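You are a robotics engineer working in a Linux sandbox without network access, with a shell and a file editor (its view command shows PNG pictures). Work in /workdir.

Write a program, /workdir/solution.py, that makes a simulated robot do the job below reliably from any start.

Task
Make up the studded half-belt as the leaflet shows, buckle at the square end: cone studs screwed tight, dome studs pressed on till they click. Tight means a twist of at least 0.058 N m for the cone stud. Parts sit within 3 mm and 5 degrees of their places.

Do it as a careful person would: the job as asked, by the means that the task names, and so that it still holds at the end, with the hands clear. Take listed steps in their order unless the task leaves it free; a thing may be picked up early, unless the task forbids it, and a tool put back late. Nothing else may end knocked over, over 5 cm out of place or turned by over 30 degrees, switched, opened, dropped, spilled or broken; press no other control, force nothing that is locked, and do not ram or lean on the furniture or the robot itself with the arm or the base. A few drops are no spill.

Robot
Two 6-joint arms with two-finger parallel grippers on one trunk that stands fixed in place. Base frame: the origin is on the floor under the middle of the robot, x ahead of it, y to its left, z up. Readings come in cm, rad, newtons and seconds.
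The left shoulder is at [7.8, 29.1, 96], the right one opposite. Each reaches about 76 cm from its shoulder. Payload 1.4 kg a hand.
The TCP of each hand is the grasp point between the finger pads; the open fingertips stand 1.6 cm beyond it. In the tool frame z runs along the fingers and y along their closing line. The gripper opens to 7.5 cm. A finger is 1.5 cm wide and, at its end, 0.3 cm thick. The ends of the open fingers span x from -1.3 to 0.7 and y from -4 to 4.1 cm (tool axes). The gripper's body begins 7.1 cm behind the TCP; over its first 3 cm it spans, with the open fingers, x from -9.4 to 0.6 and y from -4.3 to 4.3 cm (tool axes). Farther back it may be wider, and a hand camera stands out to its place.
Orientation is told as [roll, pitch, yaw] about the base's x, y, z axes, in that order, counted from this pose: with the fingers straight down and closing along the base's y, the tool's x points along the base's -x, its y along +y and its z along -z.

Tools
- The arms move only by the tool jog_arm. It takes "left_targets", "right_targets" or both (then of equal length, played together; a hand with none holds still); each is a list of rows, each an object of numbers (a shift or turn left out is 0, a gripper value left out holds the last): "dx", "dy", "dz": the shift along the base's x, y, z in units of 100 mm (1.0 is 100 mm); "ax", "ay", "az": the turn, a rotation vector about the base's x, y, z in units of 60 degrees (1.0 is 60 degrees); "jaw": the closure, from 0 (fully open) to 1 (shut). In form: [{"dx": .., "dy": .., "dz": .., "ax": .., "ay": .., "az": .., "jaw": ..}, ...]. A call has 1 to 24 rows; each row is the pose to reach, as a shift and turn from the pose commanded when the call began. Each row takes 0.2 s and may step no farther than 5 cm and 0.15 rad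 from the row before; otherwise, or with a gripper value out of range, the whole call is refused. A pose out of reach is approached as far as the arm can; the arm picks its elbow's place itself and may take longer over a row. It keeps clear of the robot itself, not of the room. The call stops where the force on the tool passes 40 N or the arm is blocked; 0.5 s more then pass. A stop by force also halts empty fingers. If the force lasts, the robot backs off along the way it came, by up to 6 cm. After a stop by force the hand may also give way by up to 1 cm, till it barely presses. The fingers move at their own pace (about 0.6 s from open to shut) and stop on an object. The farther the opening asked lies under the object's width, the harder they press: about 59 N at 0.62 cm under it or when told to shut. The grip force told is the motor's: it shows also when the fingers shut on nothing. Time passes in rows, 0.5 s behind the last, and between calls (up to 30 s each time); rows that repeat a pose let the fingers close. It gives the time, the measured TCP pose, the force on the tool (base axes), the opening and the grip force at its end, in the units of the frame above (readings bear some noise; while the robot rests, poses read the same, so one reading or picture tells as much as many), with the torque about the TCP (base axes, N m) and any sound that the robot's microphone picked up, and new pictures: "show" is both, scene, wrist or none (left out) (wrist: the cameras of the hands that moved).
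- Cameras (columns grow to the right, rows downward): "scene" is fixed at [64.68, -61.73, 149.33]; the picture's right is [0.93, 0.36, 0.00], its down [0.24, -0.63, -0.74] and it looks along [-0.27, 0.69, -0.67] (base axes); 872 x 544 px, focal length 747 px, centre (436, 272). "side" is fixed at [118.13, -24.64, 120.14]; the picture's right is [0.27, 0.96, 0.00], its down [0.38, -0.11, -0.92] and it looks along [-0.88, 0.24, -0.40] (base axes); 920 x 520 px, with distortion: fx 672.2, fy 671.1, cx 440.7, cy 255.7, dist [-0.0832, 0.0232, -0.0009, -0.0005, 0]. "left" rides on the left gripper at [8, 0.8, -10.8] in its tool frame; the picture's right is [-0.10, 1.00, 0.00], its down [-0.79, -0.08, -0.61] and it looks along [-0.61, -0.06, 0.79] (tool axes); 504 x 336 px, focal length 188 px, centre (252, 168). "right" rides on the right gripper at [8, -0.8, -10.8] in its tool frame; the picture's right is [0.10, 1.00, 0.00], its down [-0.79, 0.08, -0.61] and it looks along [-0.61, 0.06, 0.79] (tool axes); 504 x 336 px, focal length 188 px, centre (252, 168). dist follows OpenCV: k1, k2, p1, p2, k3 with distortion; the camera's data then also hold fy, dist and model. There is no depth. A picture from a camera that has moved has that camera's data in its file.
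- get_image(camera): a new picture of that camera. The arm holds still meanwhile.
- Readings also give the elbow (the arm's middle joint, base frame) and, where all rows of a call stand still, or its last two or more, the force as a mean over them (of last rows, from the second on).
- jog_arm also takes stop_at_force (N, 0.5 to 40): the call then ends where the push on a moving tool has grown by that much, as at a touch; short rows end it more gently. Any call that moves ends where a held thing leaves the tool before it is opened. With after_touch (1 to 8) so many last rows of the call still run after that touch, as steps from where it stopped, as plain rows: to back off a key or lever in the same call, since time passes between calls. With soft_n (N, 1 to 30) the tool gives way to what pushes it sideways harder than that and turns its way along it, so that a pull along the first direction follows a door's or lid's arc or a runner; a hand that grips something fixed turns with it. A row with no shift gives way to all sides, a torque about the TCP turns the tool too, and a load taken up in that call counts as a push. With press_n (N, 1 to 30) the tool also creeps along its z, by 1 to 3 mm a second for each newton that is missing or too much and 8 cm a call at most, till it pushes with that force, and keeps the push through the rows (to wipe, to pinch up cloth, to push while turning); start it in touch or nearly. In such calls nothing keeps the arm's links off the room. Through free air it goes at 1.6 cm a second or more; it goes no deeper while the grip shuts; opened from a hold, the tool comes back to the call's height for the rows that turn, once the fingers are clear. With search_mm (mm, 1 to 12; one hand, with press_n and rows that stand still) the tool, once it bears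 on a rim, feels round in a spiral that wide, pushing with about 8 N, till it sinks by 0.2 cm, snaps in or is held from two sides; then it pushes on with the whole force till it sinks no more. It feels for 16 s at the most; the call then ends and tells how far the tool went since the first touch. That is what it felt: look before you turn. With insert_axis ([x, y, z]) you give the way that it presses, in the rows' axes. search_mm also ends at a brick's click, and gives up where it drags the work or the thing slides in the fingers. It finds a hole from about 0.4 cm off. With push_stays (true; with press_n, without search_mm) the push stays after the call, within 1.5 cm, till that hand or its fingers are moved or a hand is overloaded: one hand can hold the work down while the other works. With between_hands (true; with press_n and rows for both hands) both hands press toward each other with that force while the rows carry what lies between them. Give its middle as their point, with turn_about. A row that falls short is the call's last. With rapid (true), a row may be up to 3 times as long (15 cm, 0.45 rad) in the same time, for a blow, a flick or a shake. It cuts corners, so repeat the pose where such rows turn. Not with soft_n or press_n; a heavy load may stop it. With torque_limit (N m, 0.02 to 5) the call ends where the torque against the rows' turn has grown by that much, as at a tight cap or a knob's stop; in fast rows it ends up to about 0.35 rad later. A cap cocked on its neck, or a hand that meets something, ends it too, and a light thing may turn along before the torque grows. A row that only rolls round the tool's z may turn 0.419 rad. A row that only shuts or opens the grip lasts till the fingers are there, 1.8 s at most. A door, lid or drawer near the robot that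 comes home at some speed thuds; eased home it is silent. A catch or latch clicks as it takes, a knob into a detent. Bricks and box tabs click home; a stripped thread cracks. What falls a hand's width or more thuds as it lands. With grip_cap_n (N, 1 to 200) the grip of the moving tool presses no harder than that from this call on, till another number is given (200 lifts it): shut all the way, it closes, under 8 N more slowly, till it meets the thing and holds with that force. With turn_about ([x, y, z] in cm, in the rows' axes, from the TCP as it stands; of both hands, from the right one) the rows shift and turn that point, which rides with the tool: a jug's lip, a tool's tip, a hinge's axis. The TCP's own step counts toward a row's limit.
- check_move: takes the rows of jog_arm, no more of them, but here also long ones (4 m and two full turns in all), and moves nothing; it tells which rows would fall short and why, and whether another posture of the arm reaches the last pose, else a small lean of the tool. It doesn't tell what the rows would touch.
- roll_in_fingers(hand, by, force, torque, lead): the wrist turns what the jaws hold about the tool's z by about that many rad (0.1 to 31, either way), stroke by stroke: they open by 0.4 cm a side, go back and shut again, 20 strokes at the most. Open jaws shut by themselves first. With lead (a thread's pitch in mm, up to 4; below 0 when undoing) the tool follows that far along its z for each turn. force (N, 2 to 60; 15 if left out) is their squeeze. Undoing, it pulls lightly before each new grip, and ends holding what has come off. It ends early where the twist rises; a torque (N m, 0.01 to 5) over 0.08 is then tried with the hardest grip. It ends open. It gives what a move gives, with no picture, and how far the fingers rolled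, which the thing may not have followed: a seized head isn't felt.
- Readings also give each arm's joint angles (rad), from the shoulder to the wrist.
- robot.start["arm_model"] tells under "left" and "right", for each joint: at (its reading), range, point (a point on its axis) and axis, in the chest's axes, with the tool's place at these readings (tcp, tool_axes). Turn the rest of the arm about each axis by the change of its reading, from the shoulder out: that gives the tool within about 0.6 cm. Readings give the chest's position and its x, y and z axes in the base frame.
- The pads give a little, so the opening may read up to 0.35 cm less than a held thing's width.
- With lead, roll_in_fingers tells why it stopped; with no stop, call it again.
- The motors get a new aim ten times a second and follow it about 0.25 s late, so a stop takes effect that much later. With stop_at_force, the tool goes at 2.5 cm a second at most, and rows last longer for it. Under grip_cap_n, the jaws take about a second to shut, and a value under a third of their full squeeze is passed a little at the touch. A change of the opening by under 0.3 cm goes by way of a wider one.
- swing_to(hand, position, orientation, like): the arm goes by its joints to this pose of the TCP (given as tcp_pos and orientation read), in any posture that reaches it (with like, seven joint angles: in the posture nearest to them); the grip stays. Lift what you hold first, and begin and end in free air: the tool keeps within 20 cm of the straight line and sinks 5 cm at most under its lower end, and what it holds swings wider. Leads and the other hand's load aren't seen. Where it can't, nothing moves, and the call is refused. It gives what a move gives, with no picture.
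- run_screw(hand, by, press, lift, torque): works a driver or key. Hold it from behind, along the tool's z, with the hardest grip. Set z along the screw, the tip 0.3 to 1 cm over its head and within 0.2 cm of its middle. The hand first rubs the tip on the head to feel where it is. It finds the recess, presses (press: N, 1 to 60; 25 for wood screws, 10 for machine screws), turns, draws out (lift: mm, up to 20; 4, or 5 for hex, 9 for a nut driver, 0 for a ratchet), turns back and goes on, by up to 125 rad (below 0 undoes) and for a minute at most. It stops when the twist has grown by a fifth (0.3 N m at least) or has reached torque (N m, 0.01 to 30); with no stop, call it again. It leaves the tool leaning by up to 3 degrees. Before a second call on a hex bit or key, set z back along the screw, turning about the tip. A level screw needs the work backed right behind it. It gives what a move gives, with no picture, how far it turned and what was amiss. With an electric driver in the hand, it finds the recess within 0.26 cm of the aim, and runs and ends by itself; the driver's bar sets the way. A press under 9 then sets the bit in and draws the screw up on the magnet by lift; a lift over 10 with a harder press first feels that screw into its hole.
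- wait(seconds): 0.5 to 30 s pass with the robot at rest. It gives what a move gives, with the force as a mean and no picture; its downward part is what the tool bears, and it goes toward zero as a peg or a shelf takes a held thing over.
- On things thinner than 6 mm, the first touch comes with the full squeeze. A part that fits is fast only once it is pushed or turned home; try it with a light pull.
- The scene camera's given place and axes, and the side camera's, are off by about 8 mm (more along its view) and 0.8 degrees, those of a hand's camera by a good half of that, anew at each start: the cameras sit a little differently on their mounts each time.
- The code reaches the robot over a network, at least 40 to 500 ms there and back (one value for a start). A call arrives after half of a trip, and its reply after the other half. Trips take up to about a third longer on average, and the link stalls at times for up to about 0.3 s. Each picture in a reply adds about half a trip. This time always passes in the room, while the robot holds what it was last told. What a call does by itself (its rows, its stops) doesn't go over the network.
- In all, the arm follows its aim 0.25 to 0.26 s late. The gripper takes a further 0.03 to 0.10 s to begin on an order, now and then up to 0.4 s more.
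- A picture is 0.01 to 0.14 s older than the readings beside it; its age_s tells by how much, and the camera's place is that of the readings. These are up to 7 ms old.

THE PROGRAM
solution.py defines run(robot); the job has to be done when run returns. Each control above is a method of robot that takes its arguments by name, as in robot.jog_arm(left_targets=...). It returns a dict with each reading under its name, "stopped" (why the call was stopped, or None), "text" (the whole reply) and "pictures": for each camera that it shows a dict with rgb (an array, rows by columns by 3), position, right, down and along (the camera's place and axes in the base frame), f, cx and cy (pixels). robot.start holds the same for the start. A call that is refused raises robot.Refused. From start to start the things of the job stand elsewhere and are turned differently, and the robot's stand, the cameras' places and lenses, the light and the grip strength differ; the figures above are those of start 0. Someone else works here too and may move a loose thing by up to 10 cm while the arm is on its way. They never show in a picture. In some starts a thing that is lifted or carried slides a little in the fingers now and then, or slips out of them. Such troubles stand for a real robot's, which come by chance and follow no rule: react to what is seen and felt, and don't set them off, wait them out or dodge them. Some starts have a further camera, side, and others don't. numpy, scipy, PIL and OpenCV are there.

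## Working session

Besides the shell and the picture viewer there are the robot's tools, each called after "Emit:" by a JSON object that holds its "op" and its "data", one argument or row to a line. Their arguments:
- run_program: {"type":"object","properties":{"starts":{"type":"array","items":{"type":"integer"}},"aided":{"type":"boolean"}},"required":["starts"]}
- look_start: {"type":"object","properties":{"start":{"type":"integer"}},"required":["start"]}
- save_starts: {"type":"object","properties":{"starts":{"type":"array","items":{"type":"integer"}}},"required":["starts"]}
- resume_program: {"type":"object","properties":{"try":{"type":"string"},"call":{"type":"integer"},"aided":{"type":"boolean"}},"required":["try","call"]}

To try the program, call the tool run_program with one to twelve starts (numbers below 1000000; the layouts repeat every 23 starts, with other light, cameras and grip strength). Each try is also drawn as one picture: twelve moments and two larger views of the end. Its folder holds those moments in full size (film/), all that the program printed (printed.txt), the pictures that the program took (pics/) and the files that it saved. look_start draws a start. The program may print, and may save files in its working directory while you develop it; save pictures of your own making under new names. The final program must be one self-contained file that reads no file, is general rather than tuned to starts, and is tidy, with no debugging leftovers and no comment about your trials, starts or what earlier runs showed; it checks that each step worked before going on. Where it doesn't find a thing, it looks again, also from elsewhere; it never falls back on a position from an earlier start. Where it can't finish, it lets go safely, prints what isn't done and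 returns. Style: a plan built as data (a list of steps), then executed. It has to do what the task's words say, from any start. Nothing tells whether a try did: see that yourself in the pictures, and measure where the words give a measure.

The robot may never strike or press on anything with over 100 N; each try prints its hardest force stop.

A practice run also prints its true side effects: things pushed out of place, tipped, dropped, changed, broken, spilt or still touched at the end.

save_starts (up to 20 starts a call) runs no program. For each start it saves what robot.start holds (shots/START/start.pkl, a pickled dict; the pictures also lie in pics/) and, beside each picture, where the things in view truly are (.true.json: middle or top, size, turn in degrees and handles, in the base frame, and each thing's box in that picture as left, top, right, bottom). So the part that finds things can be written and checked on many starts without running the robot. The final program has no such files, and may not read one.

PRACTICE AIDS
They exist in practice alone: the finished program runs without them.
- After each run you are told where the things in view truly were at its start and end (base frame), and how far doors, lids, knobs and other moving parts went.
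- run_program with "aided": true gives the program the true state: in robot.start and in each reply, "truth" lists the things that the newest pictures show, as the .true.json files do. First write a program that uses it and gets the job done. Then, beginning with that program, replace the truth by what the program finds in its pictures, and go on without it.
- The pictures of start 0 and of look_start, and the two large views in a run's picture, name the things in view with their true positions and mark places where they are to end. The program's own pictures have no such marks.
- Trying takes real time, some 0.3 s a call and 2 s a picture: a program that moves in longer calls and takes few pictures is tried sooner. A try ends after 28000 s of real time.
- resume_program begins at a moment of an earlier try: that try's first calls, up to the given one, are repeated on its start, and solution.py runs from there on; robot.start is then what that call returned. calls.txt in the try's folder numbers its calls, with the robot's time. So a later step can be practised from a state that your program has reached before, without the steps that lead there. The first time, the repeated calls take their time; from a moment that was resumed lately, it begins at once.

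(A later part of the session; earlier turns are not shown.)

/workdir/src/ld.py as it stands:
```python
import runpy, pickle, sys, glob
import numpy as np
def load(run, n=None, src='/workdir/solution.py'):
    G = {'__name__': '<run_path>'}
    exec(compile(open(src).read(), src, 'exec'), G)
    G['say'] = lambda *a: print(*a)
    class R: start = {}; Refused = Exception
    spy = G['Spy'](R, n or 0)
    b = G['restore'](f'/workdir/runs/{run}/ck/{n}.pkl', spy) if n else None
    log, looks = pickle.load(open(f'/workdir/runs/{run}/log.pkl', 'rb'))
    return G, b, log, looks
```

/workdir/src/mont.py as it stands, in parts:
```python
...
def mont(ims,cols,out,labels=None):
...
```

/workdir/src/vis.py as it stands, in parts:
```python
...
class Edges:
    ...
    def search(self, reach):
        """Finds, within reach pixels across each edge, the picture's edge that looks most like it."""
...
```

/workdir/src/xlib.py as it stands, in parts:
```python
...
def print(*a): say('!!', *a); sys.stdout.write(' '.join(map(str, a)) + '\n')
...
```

Emit:
{"op": "run_program", "data": {
  "starts": [0,18,3,6],
  "aided": true
}}

```text
start 0: the program ran to its end; ended at 94 s after 37 calls; force stops 0; side effects: none; picture: runs/020_start0/film.png
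truly, at the start (base frame, cm): buckle tab middle [27.2, 14.7, 75.5], turned -55.0 degrees; ring tab middle [54.1, -11.8, 75.5], turned 133.0 degrees; filler strip middle [65.1, 10.1, 75.5], turned -54.0 degrees; face strap middle [48.0, 25.5, 75.4], turned -46.0 degrees; rosette washer middle [41.2, 5.9, 75.3], turned -41.0 degrees; rosette washer middle [45.5, 2.2, 75.3], turned -41.0 degrees; cone stud middle [34.4, 2.9, 75.0], turned 23.0 degrees; cone stud middle [30.2, 2.1, 75.0], turned -144.0 degrees; cone stud middle [47.4, -5.5, 75.0], turned -79.0 degrees; cone stud middle [39.3, -6.1, 75.0], turned 105.0 degrees; dome stud middle [34.6, 8.2, 74.6], turned 74.0 degrees; dome stud middle [36.3, -2.3, 74.6], turned 8.0 degrees; dome stud middle [40.7, -1.0, 74.6], turned -172.0 degrees; strap rest middle [27.3, 14.5, 74.6], turned -55.0 degrees; washer rest middle [43.3, 4.1, 74.6], turned -41.0 degrees; backing strap middle [49.1, 9.6, 75.6], turned -45.0 degrees
truly, at the end (base frame, cm): buckle tab middle [27.2, 14.7, 75.5], turned -55.0 degrees; ring tab middle [54.1, -11.8, 75.5], turned 133.0 degrees; filler strip middle [65.1, 10.1, 75.5], turned -54.0 degrees; face strap middle [48.0, 25.5, 75.4], turned -46.0 degrees; rosette washer middle [41.2, 5.9, 75.3], turned -41.0 degrees; rosette washer middle [45.5, 2.2, 75.3], turned -41.0 degrees; cone stud middle [34.4, 2.9, 75.0], turned 23.0 degrees; cone stud middle [30.2, 2.1, 75.0], turned -144.0 degrees; cone stud middle [47.4, -5.5, 75.0], turned -79.0 degrees; cone stud middle [39.3, -6.1, 75.0], turned 105.0 degrees; dome stud middle [34.6, 8.2, 74.6], turned 74.0 degrees; dome stud middle [36.3, -2.3, 74.6], turned 8.0 degrees; dome stud middle [40.7, -1.0, 74.6], turned -172.0 degrees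; brown box lid flap middle [18.2, 37.6, 74.1], turned to 0.0 degrees (shut 90.0, open 0.0); brown box left lid wing middle [19.8, 50.6, 74.1], turned to 0.0 degrees (shut 90.0, open 0.0); brown box lid middle [12.3, 43.5, 74.1], turned to 0.0 degrees (shut 90.0, open 0.0)
truly, parts that move: brown box lid flap turns from 90 (shut) to 0 (open) degrees: 0 at the start, 0 to 0 on the way, 0 at the end; brown box left lid wing turns from 90 (shut) to 0 (open) degrees: 0 at the start, 0 to 0 on the way, 0 at the end; brown box lid turns from 90 (shut) to 0 (open) degrees: 0 at the start, 0 to 0 on the way, 0 at the end
Trouble: the hand's camera does not show what it should
Trouble: the hand's camera does not show what it should
Trouble: the hand's camera does not show what it should
Trouble: the hand's camera does not show what it should
Trouble: the hand's camera does not show what it should
Not done: buckle tab, filler strip, ring tab, face strap, rosette washer, rosette washer, cone stud, cone stud, cone stud, cone stud, dome stud, dome stud, dome stud

start 18: the program ran to its end; ended at 1079 s after 639 calls; force stops 5, the hardest at 41 N; side effects: none; picture: runs/020_start18/film.png
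truly, at the start (base frame, cm): buckle tab middle [35.4, -0.2, 75.5], turned -71.0 degrees; ring tab middle [60.6, -24.1, 75.5], turned 135.0 degrees; filler strip middle [76.0, -6.9, 75.5], turned -48.0 degrees; face strap middle [57.6, 9.8, 75.4], turned -50.0 degrees; rosette washer middle [48.8, -9.3, 75.3], turned -40.0 degrees; rosette washer middle [53.1, -12.9, 75.3], turned -40.0 degrees; cone stud middle [37.9, -10.9, 75.0], turned -75.0 degrees; cone stud middle [41.1, -15.4, 75.0], turned -105.0 degrees; cone stud middle [44.6, -19.7, 75.0], turned 95.0 degrees; cone stud middle [55.0, -32.0, 75.0], turned -131.0 degrees; dome stud middle [42.2, -9.8, 74.6], turned -85.0 degrees; dome stud middle [46.2, -16.3, 74.6], turned -54.0 degrees; dome stud middle [50.4, -18.0, 74.6], turned -15.0 degrees; strap rest middle [35.4, -0.4, 74.6], turned -71.0 degrees; brown box lid flap middle [25.3, 23.5, 74.1], turned to 0.0 degrees (shut 90.0, open 0.0); brown box right lid wing middle [12.3, 21.9, 74.1], turned to 0.0 degrees (shut 90.0, open 0.0)
truly, at the end (base frame, cm): buckle tab middle [34.0, 0.1, 75.0], turned -60.0 degrees; ring tab middle [44.7, -18.7, 74.7], turned 119.0 degrees; filler strip middle [39.5, -9.5, 74.7], turned -61.0 degrees; face strap middle [39.4, -9.5, 75.5], turned -61.0 degrees; rosette washer middle [34.0, 0.2, 75.9], turned 2.0 degrees; rosette washer middle [45.0, -19.3, 75.8], turned -14.0 degrees; cone stud middle [37.0, -11.4, 75.0], turned -73.0 degrees; cone stud middle [39.1, -15.9, 74.5], turned -64.0 degrees; cone stud middle [45.0, -19.3, 77.1], turned 78.0 degrees; cone stud middle [55.2, -32.0, 75.0], turned -127.0 degrees; dome stud middle [42.7, -9.4, 74.6], turned -84.0 degrees; dome stud middle [46.6, -16.0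, 74.6], turned -53.0 degrees; dome stud middle [50.4, -18.0, 74.6], turned -15.0 degrees; brown box left lid wing middle [26.9, 36.5, 74.1], turned to 0.0 degrees (shut 90.0, open 0.0); brown box left back ear middle [21.1, 43.6, 74.1], turned to 0.0 degrees (shut 90.0, open 0.0); brown box lid middle [19.4, 29.4, 74.1], turned to 0.0 degrees (shut 90.0, open 0.0)
truly, parts that move: brown box lid flap turns from 90 (shut) to 0 (open) degrees: 0 at the start, 0 to 0 on the way, 0 at the end; brown box right lid wing turns from 90 (shut) to 0 (open) degrees: 0 at the start, 0 to 0 on the way, 0 at the end; brown box left lid wing turns from 90 (shut) to 0 (open) degrees: 0 at the start, 0 to 0 on the way, 0 at the end; brown box left back ear turns from 90 (shut) to 0 (open) degrees: 0 at the start, 0 to 0 on the way, 0 at the end; brown box lid turns from 90 (shut) to 0 (open) degrees: 0 at the start, 0 to 0 on the way, 0 at the end
Trouble: stopped in row 2 (left hand): the force on the tool passed its limit at 40 N (the readings are from after the stop); the commanded pose is now the measured one
Trouble: stopped in row 10 (left hand): the force on the tool passed its limit at 40 N (the readings are from after the stop); the commanded pose is now the measured one
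Trouble: stopped in row 3 (left hand): the force on the tool passed its limit at 40 N (the readings are from after the stop); the commanded pose is now the measured one
Trouble: stopped in row 8 (left hand): the force on the tool passed its limit at 40 N (the readings are from after the stop); the commanded pose is now the measured one
Trouble: the fingers did not get to the buckle tab
Trouble: stopped in row 1 (left hand): the force on the tool passed its limit at 41 N (the readings are from after the stop); the commanded pose is now the measured one
Trouble: the face strap would not go over its posts
Trouble: the backing strap is not where it should be
Trouble: the backing strap is not where it should be
Trouble: the backing strap is not where it should be
Trouble: the backing strap is not where it should be
Trouble: the backing strap is not where it should be
Not done: cone stud, cone stud, cone stud, cone stud, dome stud, dome stud, dome stud

start 3: the program ran to its end; ended at 33 s after 7 calls; force stops 0; side effects: none; picture: runs/020_start3/film.png
truly, at the start (base frame, cm): buckle tab middle [36.9, 17.9, 75.5], turned -91.0 degrees; ring tab middle [41.2, -22.5, 75.5], turned 90.0 degrees; filler strip middle [64.5, -15.9, 75.5], turned -87.0 degrees; face strap middle [62.9, 10.6, 75.4], turned -93.0 degrees; rosette washer middle [43.5, -2.9, 75.3], turned -97.0 degrees; rosette washer middle [42.9, -8.5, 75.3], turned -97.0 degrees; cone stud middle [37.6, 4.1, 75.0], turned -137.0 degrees; cone stud middle [33.9, -12.2, 75.0], turned 58.0 degrees; cone stud middle [35.5, -15.6, 75.0], turned -58.0 degrees; cone stud middle [34.1, 1.6, 75.0], turned 23.0 degrees; dome stud middle [41.7, 6.3, 74.6], turned 159.0 degrees; dome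 stud middle [38.6, -6.2, 74.6], turned -92.0 degrees; dome stud middle [42.3, -14.3, 74.6], turned -112.0 degrees; strap rest middle [41.2, -22.4, 74.6], turned -90.0 degrees; washer rest middle [43.2, -5.7, 74.6], turned -97.0 degrees; strap rest middle [36.9, 17.8, 74.6], turned -91.0 degrees
truly, at the end (base frame, cm): buckle tab middle [36.9, 17.9, 75.5], turned -91.0 degrees; ring tab middle [41.2, -22.5, 75.5], turned 90.0 degrees; filler strip middle [64.5, -15.9, 75.5], turned -87.0 degrees; face strap middle [62.9, 10.6, 75.4], turned -93.0 degrees; rosette washer middle [43.5, -2.9, 75.3], turned -97.0 degrees; rosette washer middle [42.9, -8.5, 75.3], turned -97.0 degrees; cone stud middle [37.6, 4.1, 75.0], turned -137.0 degrees; cone stud middle [33.9, -12.2, 75.0], turned 58.0 degrees; cone stud middle [35.5, -15.6, 75.0], turned -58.0 degrees; cone stud middle [34.1, 1.6, 75.0], turned 23.0 degrees; dome stud middle [41.7, 6.3, 74.6], turned 159.0 degrees; dome stud middle [38.6, -6.2, 74.6], turned -92.0 degrees; dome stud middle [42.3, -14.3, 74.6], turned -112.0 degrees; brown box right lid wing middle [39.2, 46.8, 74.1], turned to 0.0 degrees (shut 90.0, open 0.0); brown box right back ear middle [38.2, 55.9, 74.1], turned to 0.0 degrees (shut 90.0, open 0.0); strap rest middle [41.2, -22.4, 74.6], turned -90.0 degrees
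truly, parts that move: brown box right lid wing turns from 90 (shut) to 0 (open) degrees: 0 at the start, 0 to 0 on the way, 0 at the end; brown box right back ear turns from 90 (shut) to 0 (open) degrees: 0 at the start, 0 to 0 on the way, 0 at the end
Trouble: the mat is not to be seen
Trouble: the mat is not to be seen
Trouble: the mat is not to be seen
Trouble: the mat is not to be seen
Trouble: the mat is not to be seen
Not done: buckle tab, filler strip, ring tab, face strap, rosette washer, rosette washer, cone stud, cone stud, cone stud, cone stud, dome stud, dome stud, dome stud

start 6: the program ran to its end; ended at 105 s after 33 calls; force stops 0; side effects: none; picture: runs/020_start6/film.png
truly, at the start (base frame, cm): buckle tab middle [28.5, 9.5, 75.5], turned -25.0 degrees; ring tab middle [56.5, -16.8, 75.5], turned 140.0 degrees; filler strip middle [72.7, 0.8, 75.5], turned -57.0 degrees; face strap middle [52.7, 20.7, 75.4], turned -45.0 degrees; rosette washer middle [48.1, -0.9, 75.3], turned -47.0 degrees; rosette washer middle [52.0, -5.0, 75.3], turned -47.0 degrees; cone stud middle [36.1, 3.5, 75.0], turned -51.0 degrees; cone stud middle [41.5, 2.0, 75.0], turned -37.0 degrees; cone stud middle [38.3, -4.7, 75.0], turned 61.0 degrees; cone stud middle [46.2, -12.5, 75.0], turned 15.0 degrees; dome stud middle [44.8, 3.3, 74.6], turned 152.0 degrees; dome stud middle [43.9, -4.1, 74.6], turned -51.0 degrees; dome stud middle [41.6, -8.3, 74.6], turned -50.0 degrees; strap rest middle [28.6, 9.4, 74.6], turned -25.0 degrees; brown box lid flap middle [21.8, 34.1, 74.1], turned to 0.0 degrees (shut 90.0, open 0.0); backing strap middle [52.7, 6.0, 75.6], turned -45.0 degrees
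truly, at the end (base frame, cm): buckle tab middle [29.5, 9.9, 75.5], turned -32.0 degrees; ring tab middle [56.5, -16.8, 75.5], turned 140.0 degrees; filler strip middle [72.7, 0.8, 75.5], turned -57.0 degrees; face strap middle [52.7, 20.7, 75.4], turned -45.0 degrees; rosette washer middle [48.1, -0.9, 75.3], turned -47.0 degrees; rosette washer middle [52.0, -5.0, 75.3], turned -47.0 degrees; cone stud middle [36.1, 3.5, 75.0], turned -51.0 degrees; cone stud middle [41.5, 2.0, 75.0], turned -37.0 degrees; cone stud middle [38.3, -4.7, 75.0], turned 61.0 degrees; cone stud middle [46.2, -12.5, 75.0], turned 15.0 degrees; dome stud middle [44.8, 3.3, 74.6], turned 152.0 degrees; dome stud middle [43.9, -4.1, 74.6], turned -51.0 degrees; dome stud middle [41.6, -8.3, 74.6], turned -50.0 degrees; brown box lid flap middle [21.8, 34.1, 74.1], turned to 0.0 degrees (shut 90.0, open 0.0); brown box left lid wing middle [23.4, 47.1, 74.1], turned to 0.0 degrees (shut 90.0, open 0.0); brown box lid middle [15.9, 40.0, 74.1], turned to 0.0 degrees (shut 90.0, open 0.0)
truly, parts that move: brown box lid flap turns from 90 (shut) to 0 (open) degrees: 0 at the start, 0 to 0 on the way, 0 at the end; brown box left lid wing turns from 90 (shut) to 0 (open) degrees: 0 at the start, 0 to 0 on the way, 0 at the end; brown box lid turns from 90 (shut) to 0 (open) degrees: 0 at the start, 0 to 0 on the way, 0 at the end
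Trouble: the buckle tab slipped out of the fingers
Trouble: the buckle tab is not where it should be
Trouble: the buckle tab is not where it should be
Trouble: the buckle tab is not where it should be
Trouble: the buckle tab is not where it should be
Not done: buckle tab, filler strip, ring tab, face strap, rosette washer, rosette washer, cone stud, cone stud, cone stud, cone stud, dome stud, dome stud, dome stud
```

```bash
cd /workdir; cat > brief.sh <<'E'
cd /workdir; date; n=${1:-$(ls runs | tail -1 | cut -d_ -f1)}; for d in runs/${n}_start*; do echo $d; grep -E '^(==|!!|end|Traceback|[A-Za-z]*Error)' $d/out.txt | sed -E 's/^== ([a-z]{4})[a-z ]* (-?[0-9.]+) (#[0-9]+).*/\1\3/' | cut -c1-100 | tr '\n' ' '; echo; done
E
sh brief.sh
```

```text
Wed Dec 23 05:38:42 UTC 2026
runs/020_start0
!! Trouble: the hand's camera does not show what it should !! Trouble: the hand's camera does not show what it should !! Trouble: the hand's camera does not show what it should !! Trouble: the hand's camera does not show what it should !! Trouble: the hand's camera does not show what it should !! Not done: buckle tab, filler strip, ring tab, face strap, rosette washer, rosette washer, cone st end real=83 
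runs/020_start18
!! Trouble: stopped in row 2 (left hand): the force on the tool passed its limit at 40 N (the readin !! Trouble: stopped in row 10 (left hand): the force on the tool passed its limit at 40 N (the readi !! Trouble: stopped in row 3 (left hand): the force on the tool passed its limit at 40 N (the readin !! Trouble: stopped in row 8 (left hand): the force on the tool passed its limit at 40 N (the readin buck#42 !! Trouble: the fingers did not get to the buckle tab buck#86 fill#123 !! Trouble: stopped in row 1 (left hand): the force on the tool passed its limit at 41 N (the readin fill#171 ring#204 face#240 !! Trouble: the face strap would not go over its posts face#411 rose#465 rose#497 cone#531 !! Trouble: the backing strap is not where it should be cone#554 !! Trouble: the backing strap is not where it should be cone#576 !! Trouble: the backing strap is not where it should be cone#597 !! Trouble: the backing strap is not where it should be cone#618 !! Trouble: the backing strap is not where it should be !! Not done: cone stud, cone stud, cone stud, cone stud, dome stud, dome stud, dome stud end real=990 
runs/020_start3
!! Trouble: the mat is not to be seen !! Trouble: the mat is not to be seen !! Trouble: the mat is not to be seen !! Trouble: the mat is not to be seen !! Trouble: the mat is not to be seen !! Not done: buckle tab, filler strip, ring tab, face strap, rosette washer, rosette washer, cone st end real=59 
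runs/020_start6
buck#11 !! Trouble: the buckle tab slipped out of the fingers buck#22 !! Trouble: the buckle tab is not where it should be buck#25 !! Trouble: the buckle tab is not where it should be buck#28 !! Trouble: the buckle tab is not where it should be buck#31 !! Trouble: the buckle tab is not where it should be !! Not done: buckle tab, filler strip, ring tab, face strap, rosette washer, rosette washer, cone st end real=82 
```

```bash
cd /workdir; head -12 runs/020_start0/out.txt | cut -c1-150; echo; head -32 runs/020_start18/out.txt | cut -c1-150; echo; cat runs/020_start6/out.txt | cut -c1-150; ls runs/020_start3/pics | head -20 | tr '\n' ' '
```

```text
  look#7 r [-2.33 -0.46  0.03] 10.2 
!! Trouble: the hand's camera does not show what it should
  look#14 r [ 0.03  0.46 -1.34] 4.6 
  look#14 r [0.51 0.73 0.69] 3.1 
!! Trouble: the hand's camera does not show what it should
  look#21 r [ 0.07 -0.68 -1.87] 3.6  buckle tab:0.2 tab rest:0.0
!! Trouble: the hand's camera does not show what it should
   #22 right hand out of reach, approached as far as the arm can: row 2 (row 2: joint 4 at its end (1 is at the shoul
   #25 right hand out of reach, approached as far as the arm can: row 1 (row 1: joint 4 at its end (1 is at the shoul
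   #26 right hand out of reach, approached as far as the arm can: row 3 (row 3: joint 4 at its end (1 is at the shoul
   #28 right hand out of reach, approached as far as the arm can: row 3 (row 3: joint 4 at its end (1 is at the shoul
!! Trouble: the hand's camera does not show what it should

  look#6 r [ 0.63 -0.51 -0.13] 1.1 
  look#6 r [ 0.09 -0.38  0.12] 0.7 
  look#6 r [-0.07  0.17  0.04] 0.1 
   #10 stopped in row 2 (left hand): the force on the tool passed its limit at 40 N (the readings are from after the 
!! Trouble: stopped in row 2 (left hand): the force on the tool passed its limit at 40 N (the readings are from after the stop); the commanded pose is
  look#16 r [-0.1  -0.07  0.05] 0.2 
  look#16 r [ 0.15 -0.22  0.11] 0.3 
  look#16 r [0.02 0.07 0.01] 0.3 
   #20 stopped in row 10 (left hand): the force on the tool passed its limit at 40 N (the readings are from after the
!! Trouble: stopped in row 10 (left hand): the force on the tool passed its limit at 40 N (the readings are from after the stop); the commanded pose i
   #21 stopped in row 3 (left hand): the force on the tool passed its limit at 40 N (the readings are from after the 
!! Trouble: stopped in row 3 (left hand): the force on the tool passed its limit at 40 N (the readings are from after the stop); the commanded pose is
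  look#27 r [-0.13 -0.11 -0.01] 0.2 
  look#27 r [0.2  0.07 0.06] 0.3 
  look#27 r [-0.06 -0.01  0.03] 0.4 
   #31 stopped in row 8 (left hand): the force on the tool passed its limit at 40 N (the readings are from after the 
!! Trouble: stopped in row 8 (left hand): the force on the tool passed its limit at 40 N (the readings are from after the stop); the commanded pose is
  look#37 r [-0.05 -0.15 -0.05] 0.2 
  look#37 r [0.11 0.14 0.06] 0.3 
  look#37 r [-0.07 -0.    0.02] 0.4 
  look#42 l [-0.99 -0.02 -1.08] 5.2 
  look#42 l [1.   0.48 0.67] 1.4 
  look#42 l [-0.29  0.02 -0.05] 2.0 
== buckle tab -9.1 #42 t=148.4 real=107
  take Grip left cost 0.0 pitch 10 roll 0 at [-1.2  0.   0.6] from [-16.58 -12.46   1.17] to [-9.11 -0.03  1.93] spare 9.3 2.6
  look#43 l [0.91 0.06 0.87] 0.3 
  look#53 l [-0.23  0.07  0.07] 0.3 
  look#64 l [0.04 0.02 0.02] 0.3 
  look#82 l [-0.08  0.04 -0.09] 0.1 
!! Trouble: the fingers did not get to the buckle tab
== buckle tab -9.1 #86 t=None real=142
  take Grip left cost 0.1 pitch 14 roll 0 at [-1.2  0.   0.6] from [-16.58 -12.47   1.17] to [-9.11  0.02  1.93] spare 11.0 3.8

  look#7 r [-0.11 -0.03 -0.93] 2.4 
  look#7 r [0.04 0.07 0.04] 0.3 
  look#7 r [-0.08 -0.05 -0.14] 0.4 
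  look#11 l [ 0.09  0.32 -1.22] 3.3 
  look#11 l [ 0.12 -0.09 -0.03] 0.5 
  look#11 l [ 0.12  0.04 -0.07] 0.4 
== buckle tab -9.1 #11 t=42.3 real=39
  take Grip left cost 0.0 pitch 10 roll 0 at [-1.2  0.   0.6] from [-18.25 -14.02   1.17] to [-9.11 -0.    1.93] spare 8.6 9.4
  look#12 l [-0.1   0.42 -0.31] 0.5 
  look#17 l [0.05 0.02 0.04] 0.2 
   got #19 F[ 2.6 -2.1 -3. ] T[-0.03 -0.02 -0.01] w3.53 g22.8
   #20 stopped in row 8 (left hand): the held thing left the tool; the commanded pose is now the measured one
!! Trouble: the buckle tab slipped out of the fingers
== buckle tab -9.1 #22 t=None real=55
  take Grip left cost 0.0 pitch 10 roll 0 at [-1.2  0.   0.6] from [-11.62  -5.72   5.01] to [-9.12  0.02  1.93] spare 9.5 9.4
  look#23 l [-0.01 -0.1  -0.04] 0.3  buckle tab:0.0
!! Trouble: the buckle tab is not where it should be
== buckle tab -9.1 #25 t=None real=62
  take Grip left cost 0.0 pitch 10 roll 0 at [-1.2  0.   0.6] from [-11.62  -5.72   5.01] to [-9.11  0.02  1.93] spare 9.5 9.3
  look#26 l [-0.03 -0.    0.02] 0.1  buckle tab:0.0
!! Trouble: the buckle tab is not where it should be
== buckle tab -9.1 #28 t=None real=69
  take Grip left cost 0.0 pitch 10 roll 0 at [-1.2  0.   0.6] from [-11.62  -5.72   5.01] to [-9.12  0.03  1.93] spare 9.5 9.3
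  look#29 l [-0.01  0.06  0.01] 0.2  buckle tab:0.0
!! Trouble: the buckle tab is not where it should be
== buckle tab -9.1 #31 t=None real=76
  take Grip left cost 0.0 pitch 10 roll 0 at [-1.2  0.   0.6] from [-11.62  -5.72   5.01] to [-9.12  0.03  1.93] spare 9.5 9.4
  look#32 l [ 0.03 -0.04 -0.01] 0.1  buckle tab:0.3
!! Trouble: the buckle tab is not where it should be
!! Not done: buckle tab, filler strip, ring tab, face strap, rosette washer, rosette washer, cone stud, cone stud, cone stud, cone stud, dome stud, do
end real=82
000_left.json 000_left.png 000_right.json 000_right.png 000_scene.json 000_scene.png 000_side.json 000_side.png 004_scene.json 004_scene.png 005_scene.json 005_scene.png 006_scene.json 006_scene.png 007_scene.json 007_scene.png 008_scene.json 008_scene.png 
```

```bash
cd /workdir; cat > tmp/a.py <<'E'
import sys; sys.path.insert(0,'/workdir/src')
from ld import *
for run,side,rng in (('020_start18','left',range(6,12)),('020_start0','right',range(2,8))):
    G,b,log,looks=load(run)
    for n,name,kw,r in log:
        if n in rng and name=='jog_arm': print(n,list(kw)[0],len(list(kw.values())[0]),r[side+'_tcp_pos'],r[side+'_joint angles'],r[side+'_wrist_force'],G['extra'](r)[:50])
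E
python tmp/a.py; ls runs/020_start0/pics | grep png | head -12 | tr '\n' ' '; python - <<'E'
import sys; sys.path.insert(0,'/workdir/src')
import cv2; from mont import mont
import glob
f=['runs/020_start3/pics/004_scene.png',sorted(glob.glob('runs/020_start6/pics/*scene.png'))[2]]+sorted(glob.glob('runs/020_start0/pics/*right.png'))[1:3]
mont([cv2.resize(cv2.imread(x),(700,440)) for x in f],2,'tmp/m.png')
E
```

```text
6 right_targets 16 [25.99, 40.1, 98.98] [-0.464, -0.016, 0.0, 1.803, 1.356, 1.573, -0.016] [0.1, 0.6, 0.9] 
7 right_targets 12 [25.99, 40.1, 98.98] [-0.464, -0.016, 0.0, 1.803, 1.356, 1.571, -0.016] [0.5, -0.1, 0.1] 
8 left_targets 24 [49.3, -0.78, 91.64] [0.618, 1.114, 0.0, 0.368, 1.332, 1.571, 0.002] [-6.3, 4.3, -8.1] 
9 left_targets 1 [49.31, -0.78, 91.67] [0.618, 1.114, 0.0, 0.368, 1.332, 1.571, 0.002] [-8.0, 4.2, -6.7] 
10 left_targets 12 [49.09, -0.51, 90.16] [0.616, 1.175, 0.0, 0.302, 1.377, 1.571, 0.002] [-8.7, 6.8, -5.2] stops so far: 1, the hardest at 40 N | stopped in 
11 left_targets 15 [25.95, 39.99, 99.55] [-0.461, -0.037, 0.0, 1.796, 1.361, 1.573, -0.016] [1.9, 1.3, 2.1] stops so far: 1, the hardest at 40 N
2 right_targets 5 [26.11, -40.11, 98.95] [-0.459, -0.01, 0.0, 1.799, 1.354, 1.576, -0.017] [0.9, 0.2, -1.7] 
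4 right_targets 24 [45.02, -2.86, 93.6] [0.606, 1.063, 0.0, 0.377, 1.564, 1.566, 0.0] [6.3, 4.7, -0.3] 
5 right_targets 5 [43.1, 4.18, 92.06] [0.744, 1.126, 0.0, 0.314, 1.475, 1.566, 0.0] [0.6, 0.1, 1.0] 
6 right_targets 11 [42.43, 3.68, 84.56] [0.766, 1.292, 0.0, 0.295, 1.503, 1.484, -0.599] [1.2, -0.1, -2.0] 
7 right_targets 16 [41.12, 2.61, 87.03] [0.78, 1.056, 0.0, 0.663, 1.365, 1.815, 0.618] [-6.9, -6.6, -0.8] 
000_left.png 000_right.png 000_scene.png 000_side.png 003_scene.png 006_right.png 007_right.png 008_right.png 012_scene.png 013_scene.png 016_right.png 017_right.png 
```

View /workdir/tmp/m.png

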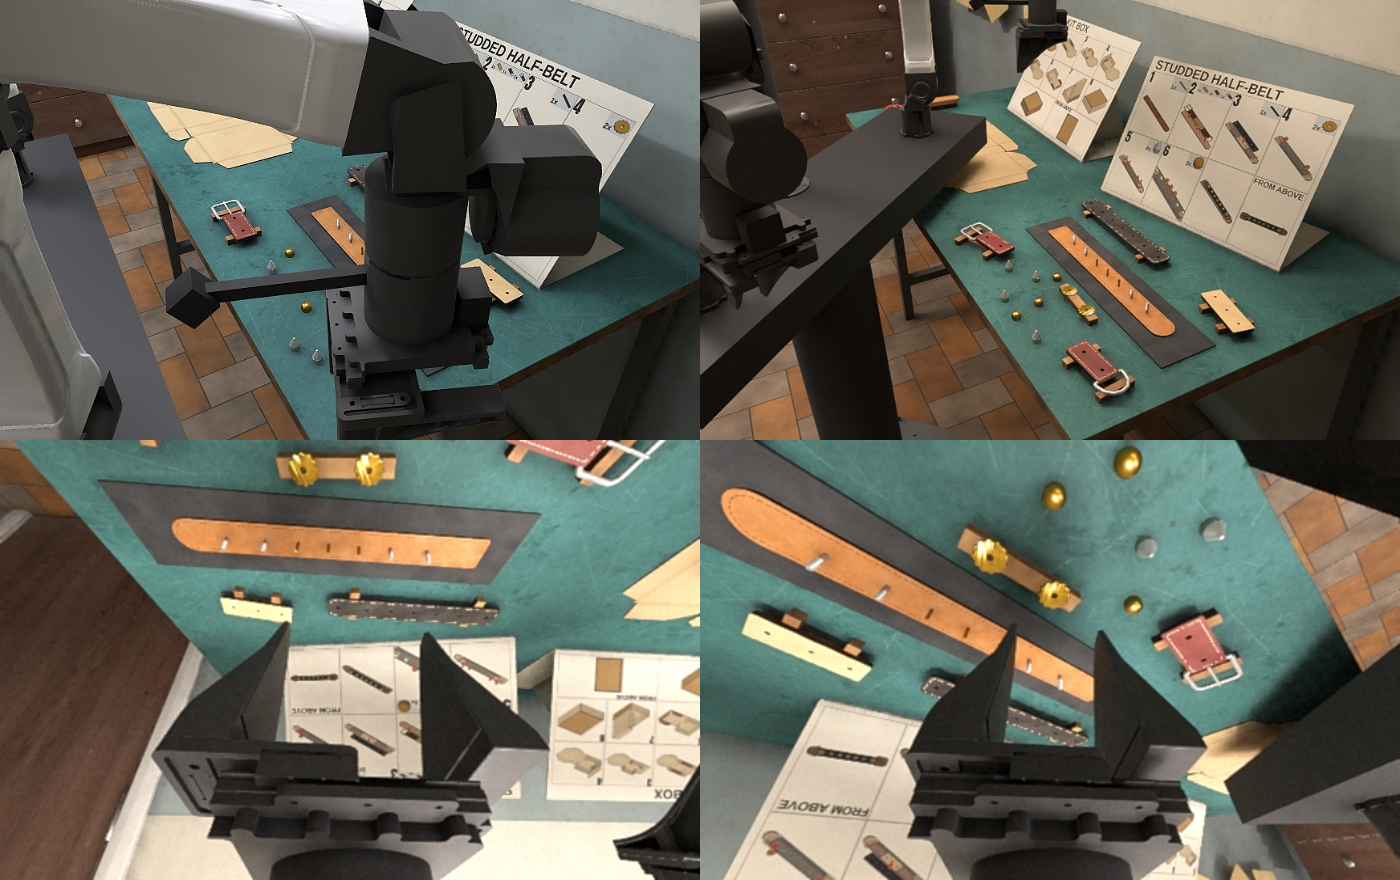

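```bash
cd /workdir; sed -n '/#123 /,/#465 /p' runs/020_start18/out.txt | sed -E 's/ held \[[^]]*\] \[[^]]*\]//; s/ T\[[^]]*\]//; s/  +/ /g' | cut -c1-150 | head -75
```

```text
 look#123 l [ 0.04 -0.26 -0.04] 0.4 
 seat buckle tab 0.63 [ 0. -0.05 0.1 ] 2.39 strap [-0.01 -0.01 0. ] 0.01
== filler strip 0.0 #123 t=259.4 real=184
 take Scoop right cost 11.8 pitch 30 roll 54 at [ 0. -1.19 0.89] from [15.07 12.3 1.17] to [-26. 6. 0.] spare 1.6 8.5
 look#126 r [-0.27 -0.33 -0.91] 2.1 
 look#132 r [ 0.22 -0.01 0.05] 0.5 
 look#135 r [-0.08 -0.01 -0.04] 0.1 
 got #140 F[ 2.2 0.5 -2.7] w0.54 g27.8
 look#141 r [ 0.5 -0.26 -0.11] 0.9 m=0.70 [true-est [-0.46 0.8 -0.65] foot 2.0 tilt 33 yaw 0.0]
 look#151 r [ 0.17 0.13 -0.06] 0.4 
 take Grip left cost 3.2 pitch 34 roll 0 at [0. 0. 0.6] from [-26.69 7.46 0. ] to [0.02 0. 1.93] spare 6.6 2.3
 look#153 l [-0.9 -1.01 -0.3 ] 1.0 
 look#159 l [-0.15 -0.22 0.06] 0.4 
 look#166 l [-0.02 -0.16 0.13] 0.3 
 #167 stopped in row 1 (left hand): the force on the tool passed its limit at 41 N (the readings are from after the 
!! Trouble: stopped in row 1 (left hand): the force on the tool passed its limit at 41 N (the readings are from after the stop); the commanded pose is
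== filler strip 0.0 #171 t=None real=261
 take Grip left cost 3.1 pitch 34 roll 0 at [0. 0. 0.6] from [-26.62 7.44 0. ] to [-0. 0. 1.93] spare 7.1 2.6
 look#172 l [ 0.09 0. -0.13] 0.1 
 look#177 l [-0.04 0.07 0.09] 0.3 
 look#183 l [-0.07 0.08 0.1 ] 0.2 
 got #185 F[ 0.4 -0.4 -3.4] w3.54 g21.5
 look#186 l [0.42 0.44 0.25] 1.1 m=0.96 [true-est [-0.17 -0. 0.04] foot 3.9 tilt 1 yaw -44.0]
 look#192 l [-0.11 0.02 -0.07] 0.1 m=0.92 [true-est [-0.11 -0.03 0.09] foot 2.6 tilt 0 yaw -45.0]
 look#195 l [-0.04 0.04 -0.11] 0.1 m=0.91 [true-est [-0.13 0.01 0.07] foot 2.4 tilt 0 yaw -45.0]
 look#202 l [ 0.09 -0.03 0.2 ] 0.2 m=0.98 [true-est [0.01 0.02 0.02] foot 1.0 tilt 0 yaw -45.0] cone stud:0.3
 sunk 1.28 ahead -0.17 [-0.05 -0.05 0.21] [-0.05 -0.06 0.18] #202 F[-7.5 4.7 1.1] w3.54 g21.3
 look#204 l [-0.04 0.07 -0.13] 0.2 
 seat filler strip 0.97 [-0. -0.04 0. ] 0.13 strap [-0.11 -0.01 0. ] 0.09
== ring tab 9.1 #204 t=403.3 real=300
 take Grip right cost 4.7 pitch 38 roll 11 at [-0.7 0. 0.6] from [ 15.02 -10.71 1.17] to [8.99 0. 1.93] spare 9.8 2.5
 look#206 r [-0.08 -0. 0.05] 0.7 
 look#215 r [-0.05 0.11 -0.1 ] 0.3 
 look#219 r [-0.03 -0. 0.04] 0.1 
 got #221 F[-0.4 0.6 -2.6] w3.54 g21.2
 look#222 r [0.07 0.12 0.16] 0.1 m=0.84 [true-est [ 0.04 -0.1 -0.19] foot 4.4 tilt 0 yaw 135.0]
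 look#225 r [-0.09 -0.02 -0.06] 0.2 m=0.77 [true-est [0.11 0.03 0.04] foot 3.0 tilt 0 yaw 135.0]
 look#230 r [0.04 0. 0.03] 0.1 m=0.76 [true-est [ 0.12 -0.06 -0. ] foot 3.2 tilt 0 yaw 135.0]
 look#238 r [-0.03 0.04 0.03] 0.2 m=0.75 [true-est [ 0.15 -0.03 -0.06] foot 1.5 tilt 0 yaw 135.0] cone stud:0.2
 sunk 1.25 ahead 0.06 [-0.02 0.07 0.78] [-0.02 0.07 0.75] #238 F[-3.6 -0.8 2.2] w3.54 g21.0
 look#240 r [ 0.06 -0.04 -0.08] 0.1 
 seat ring tab 0.93 [-0. 0.05 0.04] 0.07 strap [-0.02 0. 0. ] 0.13
== face strap 0.0 #240 t=458.2 real=343
 take Grip left cost 1.0 pitch 34 roll 0 at [0. 0. 0.35] from [-9.68 11.15 1.17] to [-0.02 0. 2.53] spare 8.1 2.7
 look#242 l [-0.01 0.01 0.03] 0.2 cone stud:0.2
 look#246 l [ 0.02 -0.05 -0.06] 0.1 cone stud:0.2 cone stud:0.2
 got #248 F[-3.1 1.4 -0.2] w3.94 g21.9
 look#249 l [-0.06 0.04 -0.09] 0.3 m=0.78 [true-est [ 0.04 0.04 -0.03] foot 4.5 tilt 1 yaw -45.0]
 look#250 l [0.19 0.01 0.35] 0.3 m=0.84 [true-est [ 0. -0.01 -0.05] foot 3.1 tilt 1 yaw -45.0]
 look#256 l [0.08 0.16 0.18] 0.4 m=0.82 [true-est [ 0.08 -0.01 -0.04] foot 3.1 tilt 1 yaw -45.0]
 look#260 l [-0.17 0.06 -0.32] 0.3 m=0.87 [true-est [ 0.07 -0. 0.02] foot 2.7 tilt 0 yaw -45.0]
 look#264 l [0.04 0.01 0.04] 0.1 m=0.84 [true-est [ 0.02 -0.06 -0.03] foot 3.1 tilt 0 yaw -45.0]
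 look#269 l [ 0.04 -0.09 0.15] 0.2 m=0.86 [true-est [ 0.02 0.01 -0.01] foot 2.8 tilt 0 yaw -45.0]
 sunk -0.04 ahead 0.52 [ 0.21 -0.09 1.47] [ 0.21 -0.15 1.45] #269 F[-5.5 2.4 6.2] w3.94 g21.8
 look#271 l [-0.12 0.07 -0.18] 0.3 m=0.76 [true-est [ 0.05 0.02 -0.03] foot 4.1 tilt 1 yaw -44.0]
 look#272 l [ 0.08 -0.04 0.06] 0.2 m=0.85 [true-est [ 0.01 -0.06 -0.06] foot 3.1 tilt 1 yaw -45.0] cone stud:0.3
 look#276 l [-0.03 0.16 -0.04] 0.2 m=0.87 [true-est [0.15 0.07 0.13] foot 3.1 tilt 0 yaw -45.0]
 look#287 l [ 0.02 -0.04 -0.03] 0.1 m=0.87 [true-est [ 0.07 0. -0.04] foot 2.8 tilt 0 yaw -45.0]
 look#291 l [-0.02 0.02 0.08] 0.1 m=0.84 [true-est [ 0.09 -0.03 -0.07] foot 3.1 tilt 0 yaw -45.0]
 look#293 l [-0.01 0.04 -0. ] 0.1 m=0.83 [true-est [ 0.06 -0.01 0. ] foot 3.3 tilt 1 yaw -45.0] cone stud:0.2
 sunk -0.73 ahead 0.47 [0.22 0.12 1.93] [0.22 0.1 2.16] #293 F[-4.5 3.1 0.6] w3.94 g22.3
 look#295 l [-0.08 0.07 0.02] 0.3 m=0.82 [true-est [ 0.05 -0.02 0.01] foot 4.3 tilt 1 yaw -45.0]
 look#296 l [ 0.11 -0.09 0.04] 0.3 m=0.84 [true-est [ 0.01 0.02 -0.02] foot 3.2 tilt 1 yaw -46.0]
 look#301 l [-0. 0.02 -0.05] 0.1 m=0.86 [true-est [ 0.08 -0.01 0.01] foot 2.9 tilt 0 yaw -45.0]
 look#303 l [-0. 0. 0.06] 0.1 m=0.85 [true-est [ 0.04 -0.01 -0.05] foot 3.1 tilt 0 yaw -45.0]
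 look#307 l [-0.01 -0.02 0.04] 0.0 m=0.86 [true-est [ 0. 0.01 -0.02] foot 2.8 tilt 1 yaw -45.0]
 sunk -0.23 ahead 0.48 [ 0.07 -0.01 1.47] [0.06 0.02 1.66] #307 F[-8.1 6.7 1.3] w3.94 g21.7
 look#309 l [0.05 0.11 0.14] 0.4 m=0.80 [true-est [-0.08 -0.06 -0.27] foot 4.1 tilt 1 yaw -45.0]
 look#310 l [-0. -0.06 -0.13] 0.2 m=0.83 [true-est [ 0.04 -0. -0.04] foot 3.1 tilt 1 yaw -46.0]
 look#321 l [-0.1 0. -0.17] 0.2 m=0.87 [true-est [ 0.03 0.02 -0.05] foot 2.9 tilt 0 yaw -45.0] cone stud:0.3
 look#329 l [0.1 0.06 0.24] 0.3 m=0.83 [true-est [0.03 0.03 0.01] foot 3.3 tilt 1 yaw -45.0]
 look#337 l [-0.08 -0.01 -0.21] 0.1 m=0.87 [true-est [-0. -0.02 -0.01] foot 2.7 tilt 0 yaw -45.0]
 look#344 l [0.13 0.01 0.2 ] 0.3 m=0.84 [true-est [ 0. 0. -0.05] foot 3.2 tilt 0 yaw -45.0]
 look#349 l [-0.03 -0.02 0.03] 0.1 m=0.86 [true-est [ 0.02 -0.02 0.01] foot 2.8 tilt 0 yaw -45.0] cone stud:0.3
 sunk -0.02 ahead 0.51 [ 0.12 -0.01 1.43] [ 0.12 -0.05 1.45] #349 F[-8. 6.5 1.8] w3.94 g21.8
```

```bash
cd /workdir; cat > lg.sh <<'E'
# lg.sh run from to [width]
cd /workdir; python3 - "$@" <<'P'
import sys,re
a,b=int(sys.argv[2]),int(sys.argv[3]); w=int(sys.argv[4]) if len(sys.argv)>4 else 140; n=0
for l in open(f'runs/{sys.argv[1]}/out.txt'):
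    m=re.search(r'#(\d+)',l)
    if m: n=int(m[1])
    if a<=n<=b:
        l=re.sub(r' T\[[^]]*\]','',l); l=re.sub(r'(held \[[^]]*\]) \[[^]]*\]',r'\1',l); l=re.sub(r'\[ +','[',l); l=re.sub(r' +\]',']',l); l=re.sub(r' +',' ',l); l=re.sub(r'(?<![\d])0\.(?=\d)','.',l); l=re.sub(r'-?0\.(?=[ \]])','0',l); l=l.replace('true-est ','').replace('look#','#')
        print(l.strip()[:w])
P
E
sh lg.sh 020_start18 350 556 | grep -v '^#.*foot [23]\..*yaw -4[456]'
```

```text
#351 l [-.13 .05 -.07] .2 held [.01 0 0] m=.78 [[.02 .04 0] foot 4.0 tilt 1 yaw -44.0]
sunk -.81 ahead .55 [.06 .04 1.94] [.06 .13 2.24] #360 F[-8.3 6.8 .5] w3.94 g22.1
sunk -.06 ahead .53 [.6 .03 1.46] [.6 -.05 1.49] #395 F[-8.2 5.6 3.9] w3.94 g21.8
!! Trouble: the face strap would not go over its posts
#397 l [-.05 -.07 -.01] .3 held [0 0 0] m=.84 [[-.01 0 -.1] foot 3.7 tilt 1 yaw -50.0] cone stud:.2
#407 l [.06 -.09 -.19] .1 cone stud:.2
== face strap .0 #411 t=None real=570
take Grip left cost 1.0 pitch 34 roll 0 at [0 0 .35] from [-9.54 11. 1.17] to [-.03 .01 2.53] spare 8.0 2.7
#412 l [-.04 .01 .06] .1 cone stud:.3 cone stud:.2
#416 l [.13 0 .13] .3 cone stud:.1
#420 l [-.1 -.05 -.08] .1 cone stud:.1
got #422 F[2.6 -.6 -2.9] w3.94 g22.2
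#423 l [-.03 .03 .02] .2 held [-.01 -.01 -.05] m=.81 [[-.01 .03 .01] foot 4.4 tilt 1 yaw -45.0]
sunk -.79 ahead .58 [.33 .09 1.96] [.33 .17 2.22] #431 F[-8.4 6.5 .7] w3.94 g21.9
#433 l [-.1 0 -.09] .1 held [0 0 0] m=.80 [[.05 .02 -.04] foot 4.0 tilt 1 yaw -44.0]
#463 l [0 0 0] .1 held [.02 0 -.01] m=.83 [[.07 .02 -.05] foot 1.8 tilt 1 yaw -45.0]
sunk .89 ahead -.08 [-.16 -.04 .54] [-.16 -.04 .45] #463 F[3.3 -2.3 .7] w3.94 g21.9
#465 l [.05 .04 -.03] .2
seat face strap .99 [0 -.02 .02] .18 strap [-.05 -.02 0] .14
== rosette washer -11.2 #465 t=766.9 real=636
take Grip right cost .4 pitch 18 roll 0 at [0 0 .29] from [-2.41 -8.61 1.17] to [-11.25 -.05 2.88] spare 7.9 3.0
#467 r [-.11 -.11 0] .2
#474 r [.13 .01 -.02] .2
got #476 F[6.3 3.3 -2.3] w2.41 g21.3
#477 r [.26 -.04 .08] .3 held [.08 0 .05] m=.83 [[-.06 -.05 .05] foot 4.4 tilt 1 yaw 18.0]
#485 r [.11 -.02 -.09] .2 held [0 0 0] m=.87 [[-.02 -.08 .04] foot 3.1 tilt 1 yaw 19.0]
#487 r [-.03 .04 .05] .2 held [0 0 0] m=.89 [[-.01 -.07 .05] foot 3.1 tilt 1 yaw 19.0]
#494 r [.05 0 .02] .2 held [-.05 -.01 -.03] m=.75 [[-.07 -.17 -.01] foot 2.1 tilt 1 yaw 19.0]
sunk .75 ahead .36 [.1 .05 .33] [.1 .05 .33] #494 F[7.3 5.3 3.2] w2.41 g21.7
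#497 r [.08 .03 0] .2
seat rosette washer .83 [-.01 0 .12] .0 strap [-.06 .05 0] .11
== rosette washer 11.2 #497 t=818.8 real=686
take Grip right cost 1.2 pitch 34 roll 0 at [0 0 .29] from [3.19 -8.14 1.17] to [11.14 .07 2.88] spare 9.8 2.9
#498 r [-.2 .02 -.03] .3
#504 r [0 .02 -.04] .1
got #506 F[.8 0 -3.1] w2.41 g21.8
#507 r [.08 .09 .1] .4 held [-.1 .01 -.08] m=.87 [[-.08 -.14 -.05] foot 4.8 tilt 1 yaw 4.0]
#517 r [.15 0 .02] .3 held [0 .01 0] m=.87 [[-.13 -.1 0] foot 3.2 tilt 1 yaw 3.0]
#523 r [-.02 -.04 -.06] .1 held [0 0 0] m=.85 [[-.11 -.1 .02] foot 3.0 tilt 1 yaw 3.0]
#529 r [.01 .05 .06] .1 held [0 .01 0] m=.76 [[-.15 -.15 .06] foot 2.3 tilt 1 yaw 4.0]
sunk .51 ahead .27 [.08 .07 .57] [.08 .07 .57] #529 F[-7.7 -3.1 2.1] w2.41 g21.6
#531 r [-.04 .02 -.05] .1
seat rosette washer .68 [0 0 .01] .0 strap [0 .08 0] .21
== cone stud 11.2 #531 t=869.4 real=740
take Grip right cost .9 pitch 34 roll 0 at [0 0 .75] from [1.9 -19. 0] to [11.2 .12 3.17] spare 7.9 2.8
#532 r [.1 -.07 -.04] .5 buckle tab:.0 ring tab:.1 filler strip:.0
#536 r [.01 .01 -.04] .2 buckle tab:.0 filler strip:.0
got #538 F[.3 .3 -2.6] w1.28 g24.2
#539 r [.14 .08 .17] .3 held [-.02 .01 -.01] m=.65 [[-.11 -.12 -.08] foot 4.4 tilt 0 yaw 95.0]
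#546 r [.03 -.07 -.23] .4 held [-.02 .01 -.01] m=.67 [[-.11 -.07 .05] foot 3.0 tilt 1 yaw 93.0] backing strap:.2 ring tab:.0 rosette washer:
!! Trouble: the backing strap is not where it should be
#547 r [.15 -.17 -.01] .3 held [.06 -.01 .04] m=.64 [[-.08 .04 -.01] foot 2.9 tilt 4 yaw 80.0] backing strap:.0 buckle tab:.0 tab rest:.0 fi
#552 r [-.01 .06 -.01] .2 backing strap:.0 buckle tab:.0 tab rest:.1 ring tab:.0 filler strip:.0 face strap:.0 rosette washer:.0 dome stud:.
== cone stud 11.2 #554 t=None real=820
take Grip right cost .9 pitch 34 roll 0 at [0 0 .75] from [18.05 -20.3 0] to [11.21 .17 3.17] spare 12.5 2.7
#555 r [-.04 0 .01] .1 backing strap:.0 ring tab:.0 face strap:.0 rosette washer:.0
```

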